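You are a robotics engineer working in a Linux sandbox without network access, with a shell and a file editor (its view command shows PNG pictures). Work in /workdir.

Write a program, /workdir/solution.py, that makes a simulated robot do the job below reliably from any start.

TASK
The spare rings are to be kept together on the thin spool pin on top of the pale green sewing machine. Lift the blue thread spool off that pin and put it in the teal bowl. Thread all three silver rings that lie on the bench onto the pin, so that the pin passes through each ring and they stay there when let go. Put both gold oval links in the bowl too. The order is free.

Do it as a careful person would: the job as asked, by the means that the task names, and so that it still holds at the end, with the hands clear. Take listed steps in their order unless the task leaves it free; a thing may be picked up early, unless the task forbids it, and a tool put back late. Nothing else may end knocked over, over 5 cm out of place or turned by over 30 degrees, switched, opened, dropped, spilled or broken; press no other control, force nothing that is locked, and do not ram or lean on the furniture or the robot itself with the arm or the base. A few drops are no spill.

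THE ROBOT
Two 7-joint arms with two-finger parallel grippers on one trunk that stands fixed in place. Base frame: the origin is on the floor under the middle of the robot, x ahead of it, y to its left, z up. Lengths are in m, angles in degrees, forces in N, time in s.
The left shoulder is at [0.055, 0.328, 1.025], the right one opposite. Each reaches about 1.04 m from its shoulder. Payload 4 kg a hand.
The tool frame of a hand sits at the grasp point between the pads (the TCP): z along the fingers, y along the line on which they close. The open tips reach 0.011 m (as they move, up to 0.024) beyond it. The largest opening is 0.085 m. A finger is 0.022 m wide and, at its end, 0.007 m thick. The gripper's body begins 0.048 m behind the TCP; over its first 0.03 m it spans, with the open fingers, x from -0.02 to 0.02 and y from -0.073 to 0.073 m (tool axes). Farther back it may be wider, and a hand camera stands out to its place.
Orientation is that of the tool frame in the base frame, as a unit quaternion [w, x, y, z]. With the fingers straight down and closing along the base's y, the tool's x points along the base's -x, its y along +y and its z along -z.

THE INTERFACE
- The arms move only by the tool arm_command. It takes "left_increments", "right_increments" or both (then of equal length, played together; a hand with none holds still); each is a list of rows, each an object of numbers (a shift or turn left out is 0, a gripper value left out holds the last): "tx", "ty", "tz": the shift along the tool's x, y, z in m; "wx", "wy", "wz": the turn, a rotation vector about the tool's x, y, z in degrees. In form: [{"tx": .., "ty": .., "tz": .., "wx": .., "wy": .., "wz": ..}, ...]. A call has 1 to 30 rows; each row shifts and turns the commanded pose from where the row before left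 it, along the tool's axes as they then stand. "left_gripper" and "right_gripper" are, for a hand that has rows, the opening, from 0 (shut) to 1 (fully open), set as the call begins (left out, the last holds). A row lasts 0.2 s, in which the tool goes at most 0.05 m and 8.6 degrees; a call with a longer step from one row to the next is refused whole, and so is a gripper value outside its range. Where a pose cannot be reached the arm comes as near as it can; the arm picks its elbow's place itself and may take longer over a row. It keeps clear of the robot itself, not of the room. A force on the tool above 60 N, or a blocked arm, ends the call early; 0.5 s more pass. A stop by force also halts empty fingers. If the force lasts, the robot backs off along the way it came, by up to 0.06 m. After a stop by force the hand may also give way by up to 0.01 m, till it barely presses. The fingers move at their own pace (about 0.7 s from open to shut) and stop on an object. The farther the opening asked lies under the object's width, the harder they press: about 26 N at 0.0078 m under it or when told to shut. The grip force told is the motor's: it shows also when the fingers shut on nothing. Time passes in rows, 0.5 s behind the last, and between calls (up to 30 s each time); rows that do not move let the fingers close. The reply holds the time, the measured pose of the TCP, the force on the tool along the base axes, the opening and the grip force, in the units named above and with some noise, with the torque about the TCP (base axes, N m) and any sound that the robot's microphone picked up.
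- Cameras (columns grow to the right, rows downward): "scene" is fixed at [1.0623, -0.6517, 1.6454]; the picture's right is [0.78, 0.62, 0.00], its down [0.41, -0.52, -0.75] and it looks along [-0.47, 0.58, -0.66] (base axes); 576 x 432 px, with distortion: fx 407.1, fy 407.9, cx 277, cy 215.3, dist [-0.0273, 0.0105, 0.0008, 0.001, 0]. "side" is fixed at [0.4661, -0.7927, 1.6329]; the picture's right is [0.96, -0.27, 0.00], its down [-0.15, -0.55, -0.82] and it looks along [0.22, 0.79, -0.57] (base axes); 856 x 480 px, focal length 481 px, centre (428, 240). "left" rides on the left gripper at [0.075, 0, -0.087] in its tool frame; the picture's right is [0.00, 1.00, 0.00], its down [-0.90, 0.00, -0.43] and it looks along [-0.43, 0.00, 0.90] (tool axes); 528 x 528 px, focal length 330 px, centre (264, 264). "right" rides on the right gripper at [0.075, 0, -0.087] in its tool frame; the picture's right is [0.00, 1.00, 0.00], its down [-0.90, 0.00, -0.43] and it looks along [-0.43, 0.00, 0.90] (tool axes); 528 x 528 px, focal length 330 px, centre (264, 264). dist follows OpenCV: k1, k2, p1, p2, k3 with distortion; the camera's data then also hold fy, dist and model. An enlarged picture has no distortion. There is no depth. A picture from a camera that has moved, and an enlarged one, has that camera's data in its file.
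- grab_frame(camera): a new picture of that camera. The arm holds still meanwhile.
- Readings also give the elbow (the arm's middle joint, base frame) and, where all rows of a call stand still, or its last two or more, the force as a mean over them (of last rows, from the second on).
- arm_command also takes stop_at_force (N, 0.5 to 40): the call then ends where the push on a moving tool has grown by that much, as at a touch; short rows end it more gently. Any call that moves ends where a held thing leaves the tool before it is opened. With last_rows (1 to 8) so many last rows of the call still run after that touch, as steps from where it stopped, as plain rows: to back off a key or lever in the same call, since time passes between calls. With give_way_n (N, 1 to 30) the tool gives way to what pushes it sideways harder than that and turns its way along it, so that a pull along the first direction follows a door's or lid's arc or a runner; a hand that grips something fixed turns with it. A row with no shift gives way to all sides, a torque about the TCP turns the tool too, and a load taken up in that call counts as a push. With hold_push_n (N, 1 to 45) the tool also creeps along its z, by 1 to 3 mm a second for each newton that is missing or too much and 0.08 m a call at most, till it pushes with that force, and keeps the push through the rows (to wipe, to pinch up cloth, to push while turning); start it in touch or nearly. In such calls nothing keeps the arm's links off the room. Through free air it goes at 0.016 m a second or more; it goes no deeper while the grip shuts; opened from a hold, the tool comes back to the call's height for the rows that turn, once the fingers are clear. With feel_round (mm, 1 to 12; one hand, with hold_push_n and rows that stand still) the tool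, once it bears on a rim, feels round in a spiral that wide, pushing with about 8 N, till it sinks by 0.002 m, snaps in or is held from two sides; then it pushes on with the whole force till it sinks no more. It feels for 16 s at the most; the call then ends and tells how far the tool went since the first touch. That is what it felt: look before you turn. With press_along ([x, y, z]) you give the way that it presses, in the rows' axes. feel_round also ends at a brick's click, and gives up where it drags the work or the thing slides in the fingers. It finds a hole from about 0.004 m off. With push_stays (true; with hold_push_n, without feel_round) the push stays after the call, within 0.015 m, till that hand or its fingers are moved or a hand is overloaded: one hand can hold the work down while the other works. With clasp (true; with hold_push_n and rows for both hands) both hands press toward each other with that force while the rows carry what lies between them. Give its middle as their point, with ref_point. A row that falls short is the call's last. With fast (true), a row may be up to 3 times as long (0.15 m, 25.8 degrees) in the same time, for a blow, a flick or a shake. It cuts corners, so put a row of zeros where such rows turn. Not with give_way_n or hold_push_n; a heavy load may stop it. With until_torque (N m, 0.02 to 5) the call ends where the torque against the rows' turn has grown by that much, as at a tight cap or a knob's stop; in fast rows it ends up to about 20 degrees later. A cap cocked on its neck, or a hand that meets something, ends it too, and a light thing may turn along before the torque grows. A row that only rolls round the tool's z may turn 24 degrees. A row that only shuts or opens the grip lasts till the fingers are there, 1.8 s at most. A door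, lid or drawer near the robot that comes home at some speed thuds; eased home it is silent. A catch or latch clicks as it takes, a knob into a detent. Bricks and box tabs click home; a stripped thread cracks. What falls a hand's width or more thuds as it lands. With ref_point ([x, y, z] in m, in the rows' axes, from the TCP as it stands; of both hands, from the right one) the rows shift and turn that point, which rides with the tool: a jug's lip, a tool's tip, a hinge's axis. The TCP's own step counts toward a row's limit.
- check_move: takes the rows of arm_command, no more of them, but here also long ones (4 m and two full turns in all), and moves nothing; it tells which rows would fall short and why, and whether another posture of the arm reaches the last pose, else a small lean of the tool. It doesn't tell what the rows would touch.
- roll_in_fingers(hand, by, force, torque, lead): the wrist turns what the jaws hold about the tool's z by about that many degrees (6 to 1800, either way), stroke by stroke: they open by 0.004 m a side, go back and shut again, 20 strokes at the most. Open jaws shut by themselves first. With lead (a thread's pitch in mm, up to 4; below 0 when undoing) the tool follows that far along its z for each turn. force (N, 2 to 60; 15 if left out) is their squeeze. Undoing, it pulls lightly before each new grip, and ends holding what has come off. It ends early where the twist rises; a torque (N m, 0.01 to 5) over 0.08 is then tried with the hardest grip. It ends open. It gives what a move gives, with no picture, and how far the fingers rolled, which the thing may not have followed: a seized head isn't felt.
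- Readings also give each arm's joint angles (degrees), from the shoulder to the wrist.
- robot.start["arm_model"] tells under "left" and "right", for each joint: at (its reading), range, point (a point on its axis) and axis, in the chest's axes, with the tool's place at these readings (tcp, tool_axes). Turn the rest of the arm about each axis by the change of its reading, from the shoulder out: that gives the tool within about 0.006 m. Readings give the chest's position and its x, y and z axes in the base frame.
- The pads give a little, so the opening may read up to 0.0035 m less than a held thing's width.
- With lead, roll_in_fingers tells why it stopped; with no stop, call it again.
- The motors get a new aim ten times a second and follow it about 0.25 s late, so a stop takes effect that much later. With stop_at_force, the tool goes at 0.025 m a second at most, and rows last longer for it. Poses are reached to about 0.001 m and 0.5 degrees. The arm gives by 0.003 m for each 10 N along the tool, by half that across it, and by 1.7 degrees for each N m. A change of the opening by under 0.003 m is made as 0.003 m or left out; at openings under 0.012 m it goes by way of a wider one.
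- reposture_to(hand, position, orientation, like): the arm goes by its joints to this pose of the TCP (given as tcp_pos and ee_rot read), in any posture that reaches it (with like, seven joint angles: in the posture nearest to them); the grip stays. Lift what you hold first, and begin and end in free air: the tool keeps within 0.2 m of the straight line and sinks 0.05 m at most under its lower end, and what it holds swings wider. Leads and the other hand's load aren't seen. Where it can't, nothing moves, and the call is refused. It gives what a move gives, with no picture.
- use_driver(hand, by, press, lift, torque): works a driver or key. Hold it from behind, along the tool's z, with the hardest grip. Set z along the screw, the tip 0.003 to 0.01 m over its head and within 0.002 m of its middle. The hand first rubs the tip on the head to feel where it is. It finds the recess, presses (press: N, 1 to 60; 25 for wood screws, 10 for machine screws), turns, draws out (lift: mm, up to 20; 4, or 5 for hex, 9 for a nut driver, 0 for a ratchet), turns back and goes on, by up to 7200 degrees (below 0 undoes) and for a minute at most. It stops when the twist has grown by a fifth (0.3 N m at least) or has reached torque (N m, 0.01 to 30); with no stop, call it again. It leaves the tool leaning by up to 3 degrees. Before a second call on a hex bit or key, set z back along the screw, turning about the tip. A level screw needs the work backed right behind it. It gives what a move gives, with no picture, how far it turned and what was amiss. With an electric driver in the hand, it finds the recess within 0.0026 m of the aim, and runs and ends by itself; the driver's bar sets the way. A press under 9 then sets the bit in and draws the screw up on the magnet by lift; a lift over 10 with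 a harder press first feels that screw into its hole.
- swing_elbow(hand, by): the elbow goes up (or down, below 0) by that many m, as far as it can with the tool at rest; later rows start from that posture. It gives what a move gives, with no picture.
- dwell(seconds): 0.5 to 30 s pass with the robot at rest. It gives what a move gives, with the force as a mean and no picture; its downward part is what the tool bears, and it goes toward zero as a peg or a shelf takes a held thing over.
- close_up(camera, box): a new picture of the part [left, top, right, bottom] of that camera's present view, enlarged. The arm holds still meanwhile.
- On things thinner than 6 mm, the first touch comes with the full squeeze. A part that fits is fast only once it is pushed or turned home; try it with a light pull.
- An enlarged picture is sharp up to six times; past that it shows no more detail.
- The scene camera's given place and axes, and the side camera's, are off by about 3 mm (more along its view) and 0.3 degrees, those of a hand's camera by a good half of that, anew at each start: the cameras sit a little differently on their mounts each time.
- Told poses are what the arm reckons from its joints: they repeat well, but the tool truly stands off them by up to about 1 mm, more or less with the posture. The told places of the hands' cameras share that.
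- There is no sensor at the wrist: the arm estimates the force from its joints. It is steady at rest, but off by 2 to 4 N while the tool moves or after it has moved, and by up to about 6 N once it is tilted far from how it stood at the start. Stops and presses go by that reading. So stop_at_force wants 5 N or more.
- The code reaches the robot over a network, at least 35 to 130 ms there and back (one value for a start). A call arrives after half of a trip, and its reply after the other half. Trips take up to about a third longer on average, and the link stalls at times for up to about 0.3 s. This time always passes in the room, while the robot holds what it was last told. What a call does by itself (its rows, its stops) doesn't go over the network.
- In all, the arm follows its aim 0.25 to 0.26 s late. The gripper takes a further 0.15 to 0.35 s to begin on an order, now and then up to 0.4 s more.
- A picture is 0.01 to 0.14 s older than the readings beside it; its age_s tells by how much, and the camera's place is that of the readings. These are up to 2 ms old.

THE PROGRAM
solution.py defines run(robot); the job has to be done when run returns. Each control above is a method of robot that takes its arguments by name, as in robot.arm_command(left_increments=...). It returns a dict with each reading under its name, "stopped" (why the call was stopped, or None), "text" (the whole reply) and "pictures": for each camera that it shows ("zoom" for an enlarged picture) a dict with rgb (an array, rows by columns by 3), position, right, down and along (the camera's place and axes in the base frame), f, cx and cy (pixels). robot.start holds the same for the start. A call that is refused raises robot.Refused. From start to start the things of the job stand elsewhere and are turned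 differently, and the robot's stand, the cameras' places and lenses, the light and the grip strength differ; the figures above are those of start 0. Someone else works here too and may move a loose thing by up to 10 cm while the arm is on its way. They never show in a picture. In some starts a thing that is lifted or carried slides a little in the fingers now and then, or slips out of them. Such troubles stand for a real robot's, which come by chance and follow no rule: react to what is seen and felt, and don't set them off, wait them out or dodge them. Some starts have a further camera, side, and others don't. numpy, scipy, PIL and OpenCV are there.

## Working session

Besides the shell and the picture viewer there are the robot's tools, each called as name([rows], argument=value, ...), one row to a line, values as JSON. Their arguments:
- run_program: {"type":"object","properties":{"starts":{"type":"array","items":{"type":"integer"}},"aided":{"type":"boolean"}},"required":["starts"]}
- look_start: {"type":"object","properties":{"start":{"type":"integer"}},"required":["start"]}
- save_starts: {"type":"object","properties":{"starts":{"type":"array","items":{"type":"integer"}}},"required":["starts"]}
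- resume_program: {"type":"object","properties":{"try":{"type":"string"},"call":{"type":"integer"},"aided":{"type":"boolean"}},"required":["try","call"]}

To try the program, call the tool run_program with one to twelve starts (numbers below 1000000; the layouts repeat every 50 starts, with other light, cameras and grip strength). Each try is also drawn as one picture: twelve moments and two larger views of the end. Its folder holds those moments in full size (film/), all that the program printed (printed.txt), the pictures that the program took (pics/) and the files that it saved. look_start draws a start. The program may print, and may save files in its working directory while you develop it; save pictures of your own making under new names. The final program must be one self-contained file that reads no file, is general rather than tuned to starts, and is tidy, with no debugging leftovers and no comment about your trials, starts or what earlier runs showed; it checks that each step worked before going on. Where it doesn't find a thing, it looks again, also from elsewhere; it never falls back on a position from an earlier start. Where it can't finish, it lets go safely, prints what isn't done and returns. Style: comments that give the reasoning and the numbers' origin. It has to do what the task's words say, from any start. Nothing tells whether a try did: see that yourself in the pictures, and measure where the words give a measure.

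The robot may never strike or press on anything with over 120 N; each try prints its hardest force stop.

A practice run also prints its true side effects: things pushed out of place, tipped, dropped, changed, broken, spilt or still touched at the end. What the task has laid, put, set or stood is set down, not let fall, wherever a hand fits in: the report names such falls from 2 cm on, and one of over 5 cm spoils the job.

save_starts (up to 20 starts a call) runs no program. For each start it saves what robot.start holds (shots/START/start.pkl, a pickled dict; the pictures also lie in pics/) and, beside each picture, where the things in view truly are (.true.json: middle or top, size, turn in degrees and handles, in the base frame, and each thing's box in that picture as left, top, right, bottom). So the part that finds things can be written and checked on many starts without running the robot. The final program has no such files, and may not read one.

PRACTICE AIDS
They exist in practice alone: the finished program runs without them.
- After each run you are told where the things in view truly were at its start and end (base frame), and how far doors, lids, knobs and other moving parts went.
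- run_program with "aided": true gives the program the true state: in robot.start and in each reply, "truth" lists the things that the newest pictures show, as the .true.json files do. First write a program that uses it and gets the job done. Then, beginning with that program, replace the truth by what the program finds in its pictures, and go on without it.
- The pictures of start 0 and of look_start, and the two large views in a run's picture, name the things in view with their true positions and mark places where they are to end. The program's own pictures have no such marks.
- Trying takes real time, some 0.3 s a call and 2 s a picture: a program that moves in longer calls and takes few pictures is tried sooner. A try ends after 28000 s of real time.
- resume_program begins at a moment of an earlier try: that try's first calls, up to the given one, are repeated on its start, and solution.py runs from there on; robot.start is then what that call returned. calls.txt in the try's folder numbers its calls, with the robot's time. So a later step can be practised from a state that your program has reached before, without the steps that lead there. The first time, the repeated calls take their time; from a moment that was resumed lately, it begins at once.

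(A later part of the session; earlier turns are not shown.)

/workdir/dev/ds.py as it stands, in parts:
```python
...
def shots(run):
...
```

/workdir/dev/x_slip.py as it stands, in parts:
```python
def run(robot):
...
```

```bash
cd /workdir/dev; cat p5_job.py; cat ds.py
```

```text
# ---------------------------------------------------------------------------
# The job
# ---------------------------------------------------------------------------
WANTED = {"link": 2, "spool": 1, "ring": 3}


class Job:
    def __init__(self, robot):
        self.robot, self.eyes = robot, Eyes(robot)
        self.arms = [Arm(robot, "left"), Arm(robot, "right")]
        self.done = dict.fromkeys(WANTED, 0)
        self.site = None

    def say(self, arm, tag):
        print(f'  {tag}: t {arm.reading["time"]:.1f} {arm.hand}', arm.measured(), 'gap', arm.read("finger_gap"), 'F', arm.read("ft_force"), 'q', arm.read("joint angles"), (arm.reading["stopped"] or "")[:60])

    def parking(self, arm):
        azimuth = 35 * np.sign(arm.shoulder[1])
        return np.array([*(arm.shoulder + 0.38 * heading(azimuth))[:2], 1.19, azimuth, 25])

    def take_over(self, arm):
        """Park the other arm, so that this one has the bench to itself."""
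        for other in self.arms:
            if other is not arm and np.linalg.norm((other.aim - self.parking(other))[:3]) > 0.02:
                other.travel(self.site, self.parking(other))

    def prepare(self):
        for arm in self.arms:
            arm.move(shifted(arm.aim, 0.07 * UP))
            arm.take_posture(self.parking(arm))
        self.site = self.eyes.site()
        self.eyes.shot('scene', 'parked')

    def survey(self):
        site, found = self.site, []
        for v in (-0.2, 0.2):
            point = site.base([-0.30, v, 1.15])
            pose = pose_for(point, site.yaw, 30.0)
            arm = min(self.arms, key=lambda arm: arm.strain(pose) + abs(wrap(arm.facing(point) - site.yaw)) / 90)
            self.take_over(arm)
            arm.travel(site, pose, gap=FULL_GAP)
            for thing in self.eyes.look(site, arm, 'survey'):
                if not any(np.linalg.norm(thing.centre - other.centre) < 0.004 for other in found):
                    found.append(thing)
        for thing in found:
            for old in site.things:
                if old.kind == thing.kind and np.linalg.norm(old.centre - thing.centre) < 0.02:
                    thing.tried = old.tried
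        site.things = [thing for thing in found if not self.is_home(thing)]
        print('SURVEY', [(t.kind, t.centre) for t in site.things])

    def is_home(self, thing):
        return self.site.on_pin(thing) if thing.kind == "ring" else self.site.in_bowl(thing)

    def approach(self, thing):
        """Bring a hand before the thing and see it from there; follow it if it was moved."""
        site = self.site
        for _ in range(4):
            grasp = choose_grasp(site, self.arms, thing)
            if thing.kind != "spool" and (grasp is None or grasp.cost > 4.5):
                grasp = choose_drag(site, self.arms, thing) or grasp
            if grasp is None:
                raise Setback(f"no grasp for the {thing.kind}")
            arm = grasp.arm
            print('GRASP', thing.kind, thing.centre, arm.hand, grasp.pose, 'open %.3f cost %.1f' % (grasp.opening, grasp.cost), grasp.drag_to)
            self.take_over(arm)
            arm.travel(site, look_pose(grasp.pose), gap=grasp.opening)
            self.say(arm, 'look')
            bowl = site.bowl.copy()
            seen = [t for t in self.eyes.look(site, arm, 'pre ' + thing.kind) if t.kind == thing.kind and not self.is_home(t)]
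            if not seen:
                raise Setback(f"the {thing.kind} is gone")
            others = [t for t in site.things if t is not thing]
            seen = [t for t in seen if all(np.linalg.norm(t.centre - o.centre) > 0.005 for o in others)] or seen
            new = min(seen, key=lambda t: np.linalg.norm(t.centre - thing.centre))
            shift = new.centre - thing.centre
            turn = wrap(bearing(new.axis) - bearing(thing.axis), 180)
            thing.centre, thing.axis = new.centre, new.axis
            if np.linalg.norm(shift) < 0.006 and abs(turn) < 10 and np.linalg.norm(bowl - site.bowl) < 0.006:
                grasp.pose = shifted(grasp.pose, shift * [1, 1, 0])
                if site.on_pin(thing): self.eyes.zoom(arm, thing.centre, 0.05, 'pre spool zoom')
                return grasp
            print('   MOVED', shift, turn)
        raise Setback(f"the {thing.kind} keeps moving")

    def set_down_tips(self, arm, pose):
        """Onto the surface, aiming 1.5 mm into it: the arm gives by about that much for 2 N."""
        arm.move(shifted(pose, 0.008 * UP), step=0.02)
        arm.sync()
        self.eyes.look(self.site, arm, 'hover')
        arm.move(shifted(pose, -0.0015 * UP), step=0.004)

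    def drag(self, thing, drag):
        arm = drag.arm
        self.set_down_tips(arm, drag.pose)
        self.say(arm, 'drag from')
        arm.move(shifted(drag.drag_to, -0.0005 * UP), step=0.008)
        self.say(arm, 'drag to')
        arm.move(shifted(drag.drag_to, 0.012 * UP), look_pose(drag.drag_to), step=0.012)
        seen = [t for t in self.eyes.look(self.site, arm, 'dragged') if t.kind == thing.kind]
        new = min(seen, key=lambda t: np.linalg.norm(t.centre - drag.drag_to[:3]))
        print('   dragged', thing.centre, new.centre, new.raw['yaw'])
        thing.centre, thing.axis = new.centre, new.axis

    def pick(self, thing, grasp):
        site, arm, pose = self.site, grasp.arm, grasp.pose
        thing.tried.append(pose[3])
        if thing.kind == "spool":
            arm.move(backed(pose, 0.04), step=0.02)
            arm.sync()
            self.eyes.look(self.site, arm, 'hover spool')
            arm.move(pose, step=0.01)
        else:
            self.set_down_tips(arm, pose)
        gap = arm.set_gap(0)
        self.say(arm, 'shut')
        print('   off', (arm.measured() - pose)[:3] * 1000)
        if not grasp.width - 0.004 < gap < grasp.width + 0.003:
            arm.set_gap(grasp.opening)
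            arm.move(look_pose(pose))
            raise Setback(f"the jaws shut to {gap * 1000:.0f} mm on the {thing.kind}")
        arm.load = held_balls(thing, pose)
        site.things.remove(thing)
        if site.on_pin(thing):
            arm.move(shifted(pose, SPOOL_LIFT * UP), step=0.008)
        else:
            arm.move(shifted(pose, 0.015 * UP), look_pose(pose), step=0.015)
        self.report(arm, thing, 'lifted')

    def report(self, arm, thing, tag):
        seen = [t for t in self.eyes.look(self.site, arm, tag + ' ' + thing.kind) if t.kind == thing.kind]
        if seen:
            t = min(seen, key=lambda t: np.linalg.norm(t.centre - arm.aim[:3]))
            print('   ' + tag, 'slid' if arm.load is not None else '', (to_tool(arm.measured(), t.centre) - arm.load[:, :3].mean(0)) * 1000 if arm.load is not None else '', 'at', t.centre, 'tilt', t.raw.get('tilt'), t.raw.get('foot_top_z'), 'yaw', t.raw.get('yaw'))
            return t

    def shun(self, thing):
        """A thing is not carried over the bench's edge, and a ring not over the bowl."""
        def risk(poses):
            near_bowl = np.linalg.norm((poses[:, :3] - self.site.bowl)[:, :2], axis=1) < BOWL_R + 0.04
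            return np.clip(1 - self.site.inside_bench(poses[:, :3]) / 0.08, 0, 2) + near_bowl * (thing.kind == "ring")
        return risk

    def into_bowl(self, arm, thing):
        site = self.site
        for _ in range(3):
            bowl = site.bowl.copy()
            pose, cost = bowl_release(site, arm, arm.load, arm.gap + LET_GO)
            arm.travel(site, backed(pose, 0.085), shun=self.shun(thing))
            self.say(arm, 'over bowl')
            self.report(arm, thing, 'over bowl')
            if np.linalg.norm(site.bowl - bowl) < 0.01:
                break
        pose = shifted(pose, site.bowl - bowl)
        arm.move(backed(pose, 0.03), step=0.015)
        if arm.feel(pose):
            self.say(arm, 'touched in bowl')
        arm.set_gap(arm.gap + LET_GO)
        arm.move(backed(pose, 0.085), step=0.015)
        self.report(arm, thing, 'after bowl')

    def onto_pin(self, arm, thing, pose):
        site = self.site
        centre, bore = to_tool(pose, thing.centre), to_tool(pose, pose[:3] + UP)
        over, down, cost = threading_poses(site, arm, centre, bore)
        arm.travel(site, over, shun=self.shun(thing))
        self.say(arm, 'over pin')
        t = self.report(arm, thing, 'over pin')
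        self.eyes.zoom(arm, site.pin + UP * 1.10, 0.05, 'over pin zoom')
        if t is not None and np.linalg.norm(to_tool(arm.measured(), t.centre) - centre) > 0.003:
            over, down, cost = threading_poses(site, arm, to_tool(arm.measured(), t.centre), bore)
            arm.move(over, step=0.01)
        touched = arm.feel(down, step=0.004)
        self.say(arm, 'down')
        print('   stack %.4f' % (arm.measured()[2] - down[2]), touched)
        arm.set_gap(arm.gap + 0.014)
        up = shifted(arm.aim, 0.006 * UP)
        arm.move(up, shifted(backed(up, 0.06), 0.03 * UP), step=0.012)
        self.report(arm, thing, 'after pin')
        self.eyes.zoom(arm, site.pin + UP * 1.085, 0.05, 'after pin zoom')

    def work(self):
        self.prepare()
        self.survey()
        for _ in range(14):
            todo = sorted(self.site.things, key=lambda thing: (list(WANTED).index(thing.kind), len(thing.tried)))
            if not todo:
                break
            thing = todo[0]
            try:
                grasp = self.approach(thing)
                if grasp.drag_to is not None:
                    self.drag(thing, grasp)
                    continue
                self.pick(thing, grasp)
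                if thing.kind == "ring":
                    self.onto_pin(grasp.arm, thing, grasp.pose)
                else:
                    self.into_bowl(grasp.arm, thing)
                self.done[thing.kind] += 1
            except Setback as setback:
                print('SETBACK', thing.kind, setback)
                for arm in self.arms:
                    self.say(arm, 'state')
                    if arm.load is not None: print('STILL HELD'); return
                if 'no grasp' in str(setback):
                    self.site.things.remove(thing); continue
                self.survey()
        self.take_over(None)
        self.eyes.shot('scene', 'end')
        print('DONE', self.done)


def run(robot):
    Job(robot).work()
import json, glob, os, numpy as np, cv2
def load(f):
    c=json.load(open(f[:-4]+'.json'))
    c['rgb']=cv2.imread(f)[:,:,::-1].copy(); c['file']=f; return c
def shots(run):
    S=json.load(open(run+'/shots.json')); F=sorted(f for f in glob.glob(run+'/pics/*.png') if not os.path.basename(f).startswith('000_'))
    out=[];i=0
    for s in S:
        want='zoom' if s['zoom'] else s['camera']
        j=i
        while j<len(F) and not (F[j].endswith('_'+want+'.png') and np.allclose(json.load(open(F[j][:-4]+'.json'))['position'],s['position'],atol=2e-4)): j+=1
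        if j==len(F): continue
        s['file']=F[j]; s['run']=run; i=j+1; out.append(s)
    return out
def all_shots(pat='runs/01[3-6]_*'):
    return [s for r in sorted(glob.glob(pat)) if os.path.exists(r+'/shots.json') for s in shots(r)]
```

```bash
cd /workdir; cat dev/p4_truth.py; ls; ls runs | tail -30; cat dev/t_plan.py dev/t_loop.py dev/mont.py
```

```text
import json, time
np.set_printoptions(precision=4, suppress=True, linewidth=170)
KINDS = {'harness ring': 'ring', 'hook link': 'link', 'thread spool': 'spool'}


class Eyes:
    def __init__(self, robot):
        self.robot, self.log = robot, []

    def note(self, r, camera, tag, arm):
        p = r['pictures'].get('zoom') or r['pictures'][camera]
        self.log.append(dict(tag=tag, camera=camera, zoom='zoom' in r['pictures'], position=list(map(float, p['position'])), truth=r['truth'], aim=None if arm is None else arm.measured().tolist(), gap=None if arm is None else arm.gap))
        json.dump(self.log, open('shots.json', 'w'), default=str)

    def shot(self, camera, tag, arm=None):
        r = self.robot.grab_frame(camera=camera)
        self.note(r, camera, tag, arm)
        self.pic = r['pictures'][camera]
        return r['truth']

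    def zoom(self, arm, point, radius, tag):
        c = self.pic; d = point - np.array(c['position']); z = d @ c['along']
        u, v, r = c['cx'] + c['f'] * (d @ c['right']) / z, c['cy'] + c['f'] * (d @ c['down']) / z, c['f'] * radius / z
        self.note(self.robot.close_up(camera=arm.hand, box=[int(max(0, u - r)), int(max(0, v - r)), int(min(528, u + r)), int(min(528, v + r))]), arm.hand, tag, arm)

    def site(self):
        T = self.robot.start['truth']
        P = [x for x in T if x['name'] == 'spool pin'][0]
        return Site(P['top'], P['yaw'] + 90)

    def things(self, T):
        out = []
        for x in T:
            k = KINDS.get(x['name'])
            if k and 'centre' in x:
                lying = k == 'link' or (k == 'spool' and x['foot_top_z'][1] - x['foot_top_z'][0] < 0.038)
                t = Thing(k, np.array(x['centre'], float), heading(float(x['yaw'])) if lying else UP)
                t.raw = x
                out.append(t)
        return out

    def look(self, site, arm, tag):
        T = self.shot(arm.hand, tag, arm)
        if not T: print('   NO TRUTH')
        for x in T:
            if x['name'] == 'bowl' and 'centre' in x:
                b = np.array([*x['centre'][:2], BENCH_Z])
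                if site.bowl is not None and np.linalg.norm(b - site.bowl) > 0.003: print('   BOWL MOVED', site.bowl, b)
                site.bowl = b
        return self.things(T)
__pycache__
dev
pics
runs
shots
solution.py
start0
tab.py
tab2.py
tab3.py
004_start0
005_start0
006_start0
007_start0
008_start0
009_start1
010_start2
010_start3
011_start3
012_start0
012_start3
013_start0
013_start28
014_start22
014_start23
014_start4
014_start5
014_start6
014_start7
014_start8
014_start9
015_start5
015_start9
016_start9
import sys,json,pickle,time
exec(open('/workdir/dev/p1_geom.py').read()+open('/workdir/dev/p2_arm.py').read()+open('/workdir/dev/p3_plan.py').read())
np.set_printoptions(precision=3,suppress=True,linewidth=160)
class R: pass
def truth_site(T):
    P=[x for x in T if x['name']=='spool pin'][0]; site=Site(P['top'],P['yaw']+90)
    for x in T:
        if x['name']=='bowl': site.bowl=np.array([*x['centre'][:2],.8])
        k={'harness ring':'ring','hook link':'link','thread spool':'spool'}.get(x['name'])
        if k: site.things.append(Thing(k,np.array(x['centre']),heading(float(x['yaw'])) if k=='link' else UP))
    return site
if __name__=='__main__':
  for s in map(int,sys.argv[1:]):
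    r=R(); r.start=pickle.load(open(f'/workdir/shots/{s}/start.pkl','rb'))
    site=truth_site(json.load(open(f'/workdir/shots/{s}/pics/000_scene.true.json'))['things'])
    arms=[Arm(r,'left'),Arm(r,'right')]
    for t in sorted(site.things,key=lambda t:t.kind):
        t0=time.time(); g=choose_grasp(site,arms,t)
        if g is None: print(s,t.kind,t.centre,'NONE'); continue
        if t.kind=='ring': o=threading_poses(site,g.arm,to_tool(g.pose,t.centre),to_tool(g.pose,g.pose[:3]+UP)); o='pin tilt %.0f cost %.1f'%(o[0][4],o[2])
        else: L=held_balls(t,g.pose); o=bowl_release(site,g.arm,L,g.width+LET_GO); o='bowl tilt %.0f h %.3f cost %.1f'%(o[0][4],to_base(o[0],L[:,:3]).mean(0)[2]-.807,o[1])
        sk=wrap(g.pose[3]-bearing(t.axis),180) if t.kind=='link' else 0
        print(s,t.kind,site.local(t.centre)[:2],g.arm.hand,'rel az %.0f tilt %.0f skew %.0f'%(g.pose[3]-g.arm.facing(t.centre),g.pose[4],sk),'open %.3f cost %.1f'%(g.opening,g.cost),o,'%.1fs'%(time.time()-t0),flush=True)
import numpy as np; np.set_printoptions(suppress=True,linewidth=170)
import sys,time,collections; sys.path.insert(0,'dev')
from ds import *
for p in ('p1_geom','p4_see'): exec(open(f'dev/{p}.py').read())
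A=all_shots(sys.argv[1] if len(sys.argv)>1 else 'runs/01[34]_*')
pins={s['run']:t for s in A for t in s['truth'] if t['name']=='spool pin'}
NAME={'ring':'harness ring','link':'hook link','bowl':'bowl'}; Z={'ring':0.803,'link':0.802,'bowl':0.860}
R=collections.defaultdict(list); FP=collections.defaultdict(list); t0=time.time();n=0;RS=[];MINE=collections.defaultdict(list)
for s in A:
    if s['tag'] not in ('survey','pre ring','pre link','hover','over bowl link','after bowl link','over bowl spool') or not s['truth']: continue
    v=View(load(s['file']),True); site=Site(pins[s['run']]['top'],pins[s['run']]['yaw']+90); n+=1
    mid=v.point_at(np.array([264,200.]),0.806); ROS=find_loops(v,'rosette',mid,0.42 if s['tag']=='survey' else 0.25,lambda p: site.inside_bench(p)>0,least=0.4)
    for r in ROS: RS.append([*site.local(r.centre)[:2],r.score])
    for kind in NAME:
        if 'bowl' in s['tag'] and kind!='bowl': continue
        mid=v.point_at(np.array([264,200.]),Z[kind]); half=0.42 if s['tag']=='survey' else 0.2
        F=find_loops(v,kind,mid,half,lambda p: site.inside_bench(p)>0 and all(np.linalg.norm((p-r.centre)[:2])>0.03 for r in ROS),least=0.3)
        T=[t for t in s['truth'] if t['name']==NAME[kind] and 'centre' in t]
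        for t in T:
            p=np.array([*t['centre'][:2],Z[kind]]); px=v.pixels(p); m=v.focal[0]*(0.06 if kind=='bowl' else 0.028)/np.linalg.norm(p-v.origin)
            if kind!='bowl' and abs(t['centre'][2]-Z[kind])>0.0015: continue
            mine=('pre' in s['tag'] or s['tag']=='hover') and kind!='bowl' and abs(px[0]-264)<20 and 230<px[1]<400
            if not (mine or ('bowl' in s['tag']) or (m<px[0]<528-m and m<px[1]<300-m)): continue
            if np.abs(p-mid).max()>half: continue
            c=[f for f in F if np.linalg.norm(f.centre-p)<0.008]
            key=(kind,s['tag'].split()[0])
            if c: R[key].append([c[0].score,np.linalg.norm(c[0].centre-p)*1000,abs(wrap(bearing(c[0].axis)-t['yaw'],180)) if kind=='link' else 0])
            if c and mine: MINE[key].append((c[0].centre-p)@np.array([heading(s['aim'][3]),heading(s['aim'][3]+90)]).T*1000)
            if not c: R[key].append([0,0,0])
            if R[key][-1][0]<0.55: print('LOW',kind,s['file'],px.round(),round(R[key][-1][0],2),site.local(p).round(2))
        for f in F:
            if all(np.linalg.norm(f.centre[:2]-t['centre'][:2])>0.008 for t in T): FP[kind,s['tag'].split()[0]].append((round(float(f.score),2),s['file'][5:],v.pixels(f.centre).round().tolist()))
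for k in sorted(R):
    r=np.array(R[k]); print(k,len(r),'score',np.percentile(r[:,0],[0,5,50]).round(2),'err',np.percentile(r[:,1],[50,100]).round(1),'yaw',r[:,2].max().round(1))
for k in sorted(FP): print('FP',k,sorted(FP[k],reverse=True)[:3])
print((time.time()-t0)/n,'s a picture')

for k in sorted(MINE): m=np.array(MINE[k]); print('mine',k,m.mean(0).round(1),m.std(0).round(1),np.abs(m).max(0).round(1))
RS=np.array(RS); bad=[r for r in RS if min(np.hypot(r[0]+.16,r[1]+.32),np.hypot(r[0]+.16,r[1]+.45))>0.012]; print(len(RS),np.array(bad).round(2)[:8])
import sys
from PIL import Image, ImageDraw
out,cols=sys.argv[1],int(sys.argv[2]); fs=sys.argv[3:]
sc=1
if fs[0].startswith('s='): sc=float(fs[0][2:]); fs=fs[1:]
ims=[Image.open(f).convert('RGB') for f in fs]
ims=[i.resize((int(i.width*sc),int(i.height*sc)),Image.LANCZOS) for i in ims] if sc!=1 else ims
w=max(i.width for i in ims);h=max(i.height for i in ims)
W=Image.new('RGB',(w*cols,h*((len(ims)+cols-1)//cols)))
D=ImageDraw.Draw(W)
for i,im in enumerate(ims):
    W.paste(im,(w*(i%cols),h*(i//cols))); D.text((w*(i%cols)+3,h*(i//cols)+3),fs[i][-38:],fill='red')
W.save(out)
```

View /workdir/start0/pics/000_scene.png

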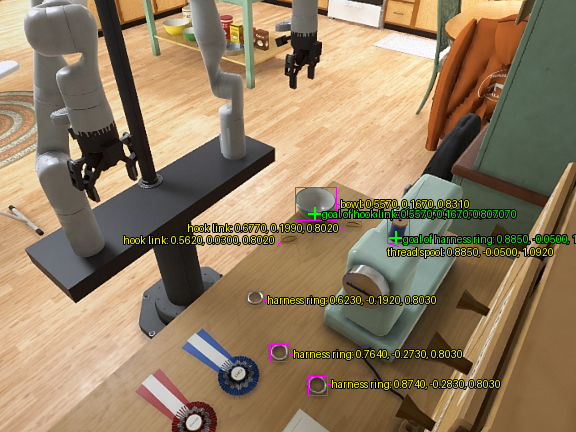

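View /workdir/start0/pics/000_side.png

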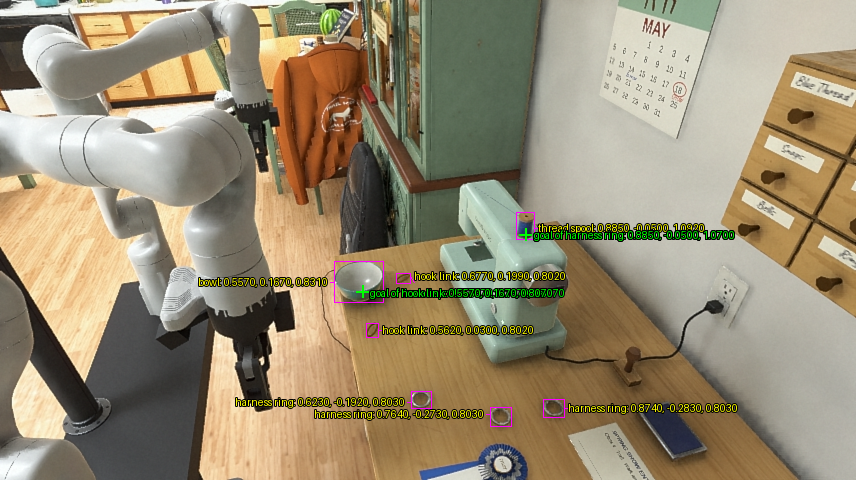

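```bash
cd /workdir; python3 - <<'E'
import sys; sys.path.insert(0,'dev')
from ds import *
S=shots('runs/014_start5')
for s in S: print(s['tag'],s['file'].split('/')[-1],np.round(s['aim'],3) if s['aim'] else None,s['gap'])
want=['survey','pre link','hover','over bowl link','after bowl link','pre spool','hover spool','over bowl spool','after bowl spool','pre ring','over pin ring','after pin ring']
fs=[[s for s in S if s['tag']==w][-1]['file'] for w in want]
import subprocess; subprocess.run(['python3','dev/mont.py','/tmp/m.png','4','s=0.7']+fs)
E
head -c 2500 runs/014_start5/printed.txt
```

```text
parked 007_scene.png None None
survey 009_right.png [ 0.585 -0.201  1.151 -0.17  30.129] 0.085
survey 013_left.png [ 0.585  0.202  1.149  0.14  30.018] 0.085
pre link 016_left.png [   0.638   -0.148    0.91  -102.893   43.972] 0.041
hover 018_left.png [   0.629   -0.196    0.833 -102.86    44.038] 0.041
lifted link 023_left.png [   0.639   -0.15     0.91  -103.335   44.002] 0.0244
over bowl link 025_left.png [ 0.622  0.335  0.926  0.455 15.06 ] 0.0244
after bowl link 032_left.png [ 0.622  0.335  0.926  0.47  15.061] 0.0344
pre link 035_left.png [ 6.9400e-01  6.1000e-02  9.1100e-01 -8.4282e+01  4.3973e+01] 0.041
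hover 037_left.png [ 6.9900e-01  1.3000e-02  8.3200e-01 -8.4024e+01  4.4077e+01] 0.041
lifted link 042_left.png [ 6.9300e-01  6.1000e-02  9.1100e-01 -8.4071e+01  4.3978e+01] 0.0248
over bowl link 044_left.png [ 0.62   0.335  0.928  0.726 14.934] 0.0248
after bowl link 051_left.png [ 0.621  0.336  0.927  0.612 14.933] 0.0351
pre spool 054_left.png [ 8.2000e-01  2.4000e-02  1.1730e+00 -2.1833e+01  5.9828e+01] 0.056
pre spool zoom 055_zoom.png [ 8.2000e-01  2.4000e-02  1.1730e+00 -2.1833e+01  5.9828e+01] 0.056
hover spool 057_left.png [ 8.4300e-01  1.5000e-02  1.1240e+00 -2.1897e+01  6.0001e+01] 0.056
lifted spool 062_left.png [ 8.7700e-01  4.0000e-03  1.1540e+00 -2.1897e+01  6.0001e+01] 0.0316
over bowl spool 065_left.png [0.643 0.336 0.929 0.573 0.   ] 0.0316
after bowl spool 071_left.png [0.642 0.336 0.929 0.573 0.001] 0.0412
pre ring 073_left.png [  0.645   0.136   0.906 -18.179  48.056] 0.057
hover 076_left.png [  0.695   0.12    0.832 -18.179  48.056] 0.057
lifted ring 080_left.png [  0.644   0.136   0.904 -18.177  47.804] 0.0407
over pin ring 083_left.png [ 8.7400e-01  4.0000e-03  1.1410e+00 -2.1972e+01  5.8225e+01] 0.0407
over pin zoom 084_zoom.png [ 8.7400e-01  4.0000e-03  1.1410e+00 -2.1972e+01  5.8225e+01] 0.0407
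after pin ring 089_left.png [ 8.2800e-01  2.3000e-02  1.1620e+00 -2.1972e+01  5.8225e+01] 0.0552
after pin zoom 090_zoom.png [ 8.2800e-01  2.3000e-02  1.1620e+00 -2.1972e+01  5.8225e+01] 0.0552
pre ring 092_left.png [  0.693  -0.114   0.904 -35.266  48.01 ] 0.057
hover 094_left.png [  0.735  -0.144   0.831 -35.167  48.024] 0.057
lifted ring 099_left.png [  0.692  -0.113   0.905 -35.184  48.168] 0.0405
over pin ring 101_left.png [ 8.7500e-01  4.0000e-03  1.1420e+00 -2.1712e+01  5.8075e+01] 0.0405
over pin zoom 102_zoom.png [ 8.7500e-01  4.0000e-03  1.1420e+00 -2.1712e+01  5.8075e+01] 0.0405
after pin ring 107_left.png [ 8.2700e-01  2.3000e-02  1.1620e+00 -2.1551e+01  5.7914e+01] 0.0545
after pin zoom 108_zoom.png [ 8.2700e-01  2.3000e-02  1.1620e+00 -2.1551e+01  5.7914e+01] 0.0545
pre ring 110_left.png [  0.492  -0.075   0.904 -42.965  48.248] 0.057
hover 113_left.png [  0.532  -0.11    0.831 -43.062  48.231] 0.057
lifted ring 117_left.png [  0.491  -0.074   0.905 -43.162  47.972] 0.0416
over pin ring 120_left.png [ 8.7500e-01  5.0000e-03  1.1420e+00 -2.1995e+01  5.7925e+01] 0.0416
over pin zoom 121_zoom.png [ 8.7500e-01  5.0000e-03  1.1420e+00 -2.1995e+01  5.7925e+01] 0.0416
after pin ring 125_left.png [ 8.2800e-01  2.4000e-02  1.1690e+00 -2.1562e+01  5.7669e+01] 0.056
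after pin zoom 126_zoom.png [ 8.2800e-01  2.4000e-02  1.1690e+00 -2.1562e+01  5.7669e+01] 0.056
end 129_scene.png None None
SURVEY [('spool', array([0.885, 0.   , 1.092])), ('ring', array([0.702, 0.118, 0.803])), ('ring', array([ 0.741, -0.148,  0.803])), ('ring', array([ 0.536, -0.115,  0.803])), ('link', array([ 0.627, -0.204,  0.802])), ('link', array([0.699, 0.005, 0.802]))]
GRASP link [ 0.627 -0.204  0.802] left [   0.6286   -0.1969    0.825  -103.       44.    ] open 0.041 cost 1.3 None
  look: t 35.8 left [   0.6384   -0.1485    0.91   -102.8932   43.9718] gap 0.0412 F [1.0, -0.7, 0.8] q [8.2, 75.3, -67.8, 39.0, 23.4, 67.7, 68.0] 
  shut: t 40.7 left [   0.6285   -0.1977    0.825  -103.4117   44.1779] gap 0.0244 F [1.0, 0.0, 3.7] q [13.5, 82.4, -65.3, 36.8, 24.1, 61.2, 70.4] 
   off [-0.148  -0.8383  0.0252]
   lifted slid [-0.2756 -0.795  -1.0649] at [ 0.638 -0.156  0.888] tilt 0 [0.886, 0.89] yaw -108.0
  over bowl: t 47.8 left [ 0.6216  0.3354  0.9256  0.4546 15.0603] gap 0.0244 F [-0.5, -1.6, -0.9] q [-14.8, 32.5, -22.0, 90.3, 17.4, 45.2, -13.8] 
   over bowl slid [ 0.3802 -0.6365 -0.986 ] at [0.617 0.336 0.903] tilt 29 [0.889, 0.917] yaw -4.0
   after bowl   at [0.641 0.337 0.806] tilt 0 [0.804, 0.808] yaw -7.0
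GRASP link [0.699 0.005 0.802] left [  0.6982   0.0123   0.825  -84.      44.    ] open 0.041 cost 0.9 None
  look: t 60.2 left [  0.6939   0.0606   0.9109 -84.2816  43.9732] gap 0.0412 F [0.8, -0.3, 0.1] q [-18.9, 69.2, -66.8, 62.9, 21.7, 54.2, 62.8] 
  shut: t 64.3 left [  0.6979   0.0124   0.8248 -84.071   43.9776] gap 0.0248 F [1.6, -0.6, 1.1] q [-13.6, 76.5, -63.8, 62.9, 25.2, 45.6, 62.8] 
   off [-0.3342  0.114  -0.1748]
   lifted slid [ 0.8751 -0.3982 -0.2363] at [0.694 0.053 0.889] tilt 0 [0.886, 0.891] yaw 96.0
  over bowl: t 70.7 left [ 0.6204  0.3351  0.9275  0.726  14.9335] gap 0.0248 F [-0.1, -2.0, -1.1] q [-13.8, 32.1, -20.7, 90.2, 16.8, 45.5, -13.5] 
   over bowl slid [ 0.3937 -0.9557 -0.0404] at [0.616 0.336 0.904] tilt 29 [0.89, 0.918] yaw -179.0
   after bowl   at [0.64  0.335 0.811] tilt 0 [0.808, 0.813] yaw 176.0
GRASP spool [0.885 0.    1.092] left [  0.877    0.0032   1.102  -21.7978  60.    ] open 0.056 cost 2.3 None
  look: t 85.8 left [  0.8195   0.0239   1.1734 -21.8333  59.8284] gap 0.0564 F [0.4, -2.6, 0.1] q [11.4, 36.5, -21.5, 62.3, 30.9, 24.9, -20.8] 
  shut: t 90.5 left [  0.8768   0.0039   1.1021 -21.8972  60.0008] gap 0.0316 F [0.9, -2.2, -1.0] q [14.1, 47.5, -18.5, 54.4, 32.1, 21.1, -20.9] 
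   off [-0.159   0.6842  0.1   ]
   lifted slid [-0.3814 -0.4037 -0.2604] at [0.885 0.001 1.144] tilt 1 [1.122, 1.167] yaw -90.0
  over 
```

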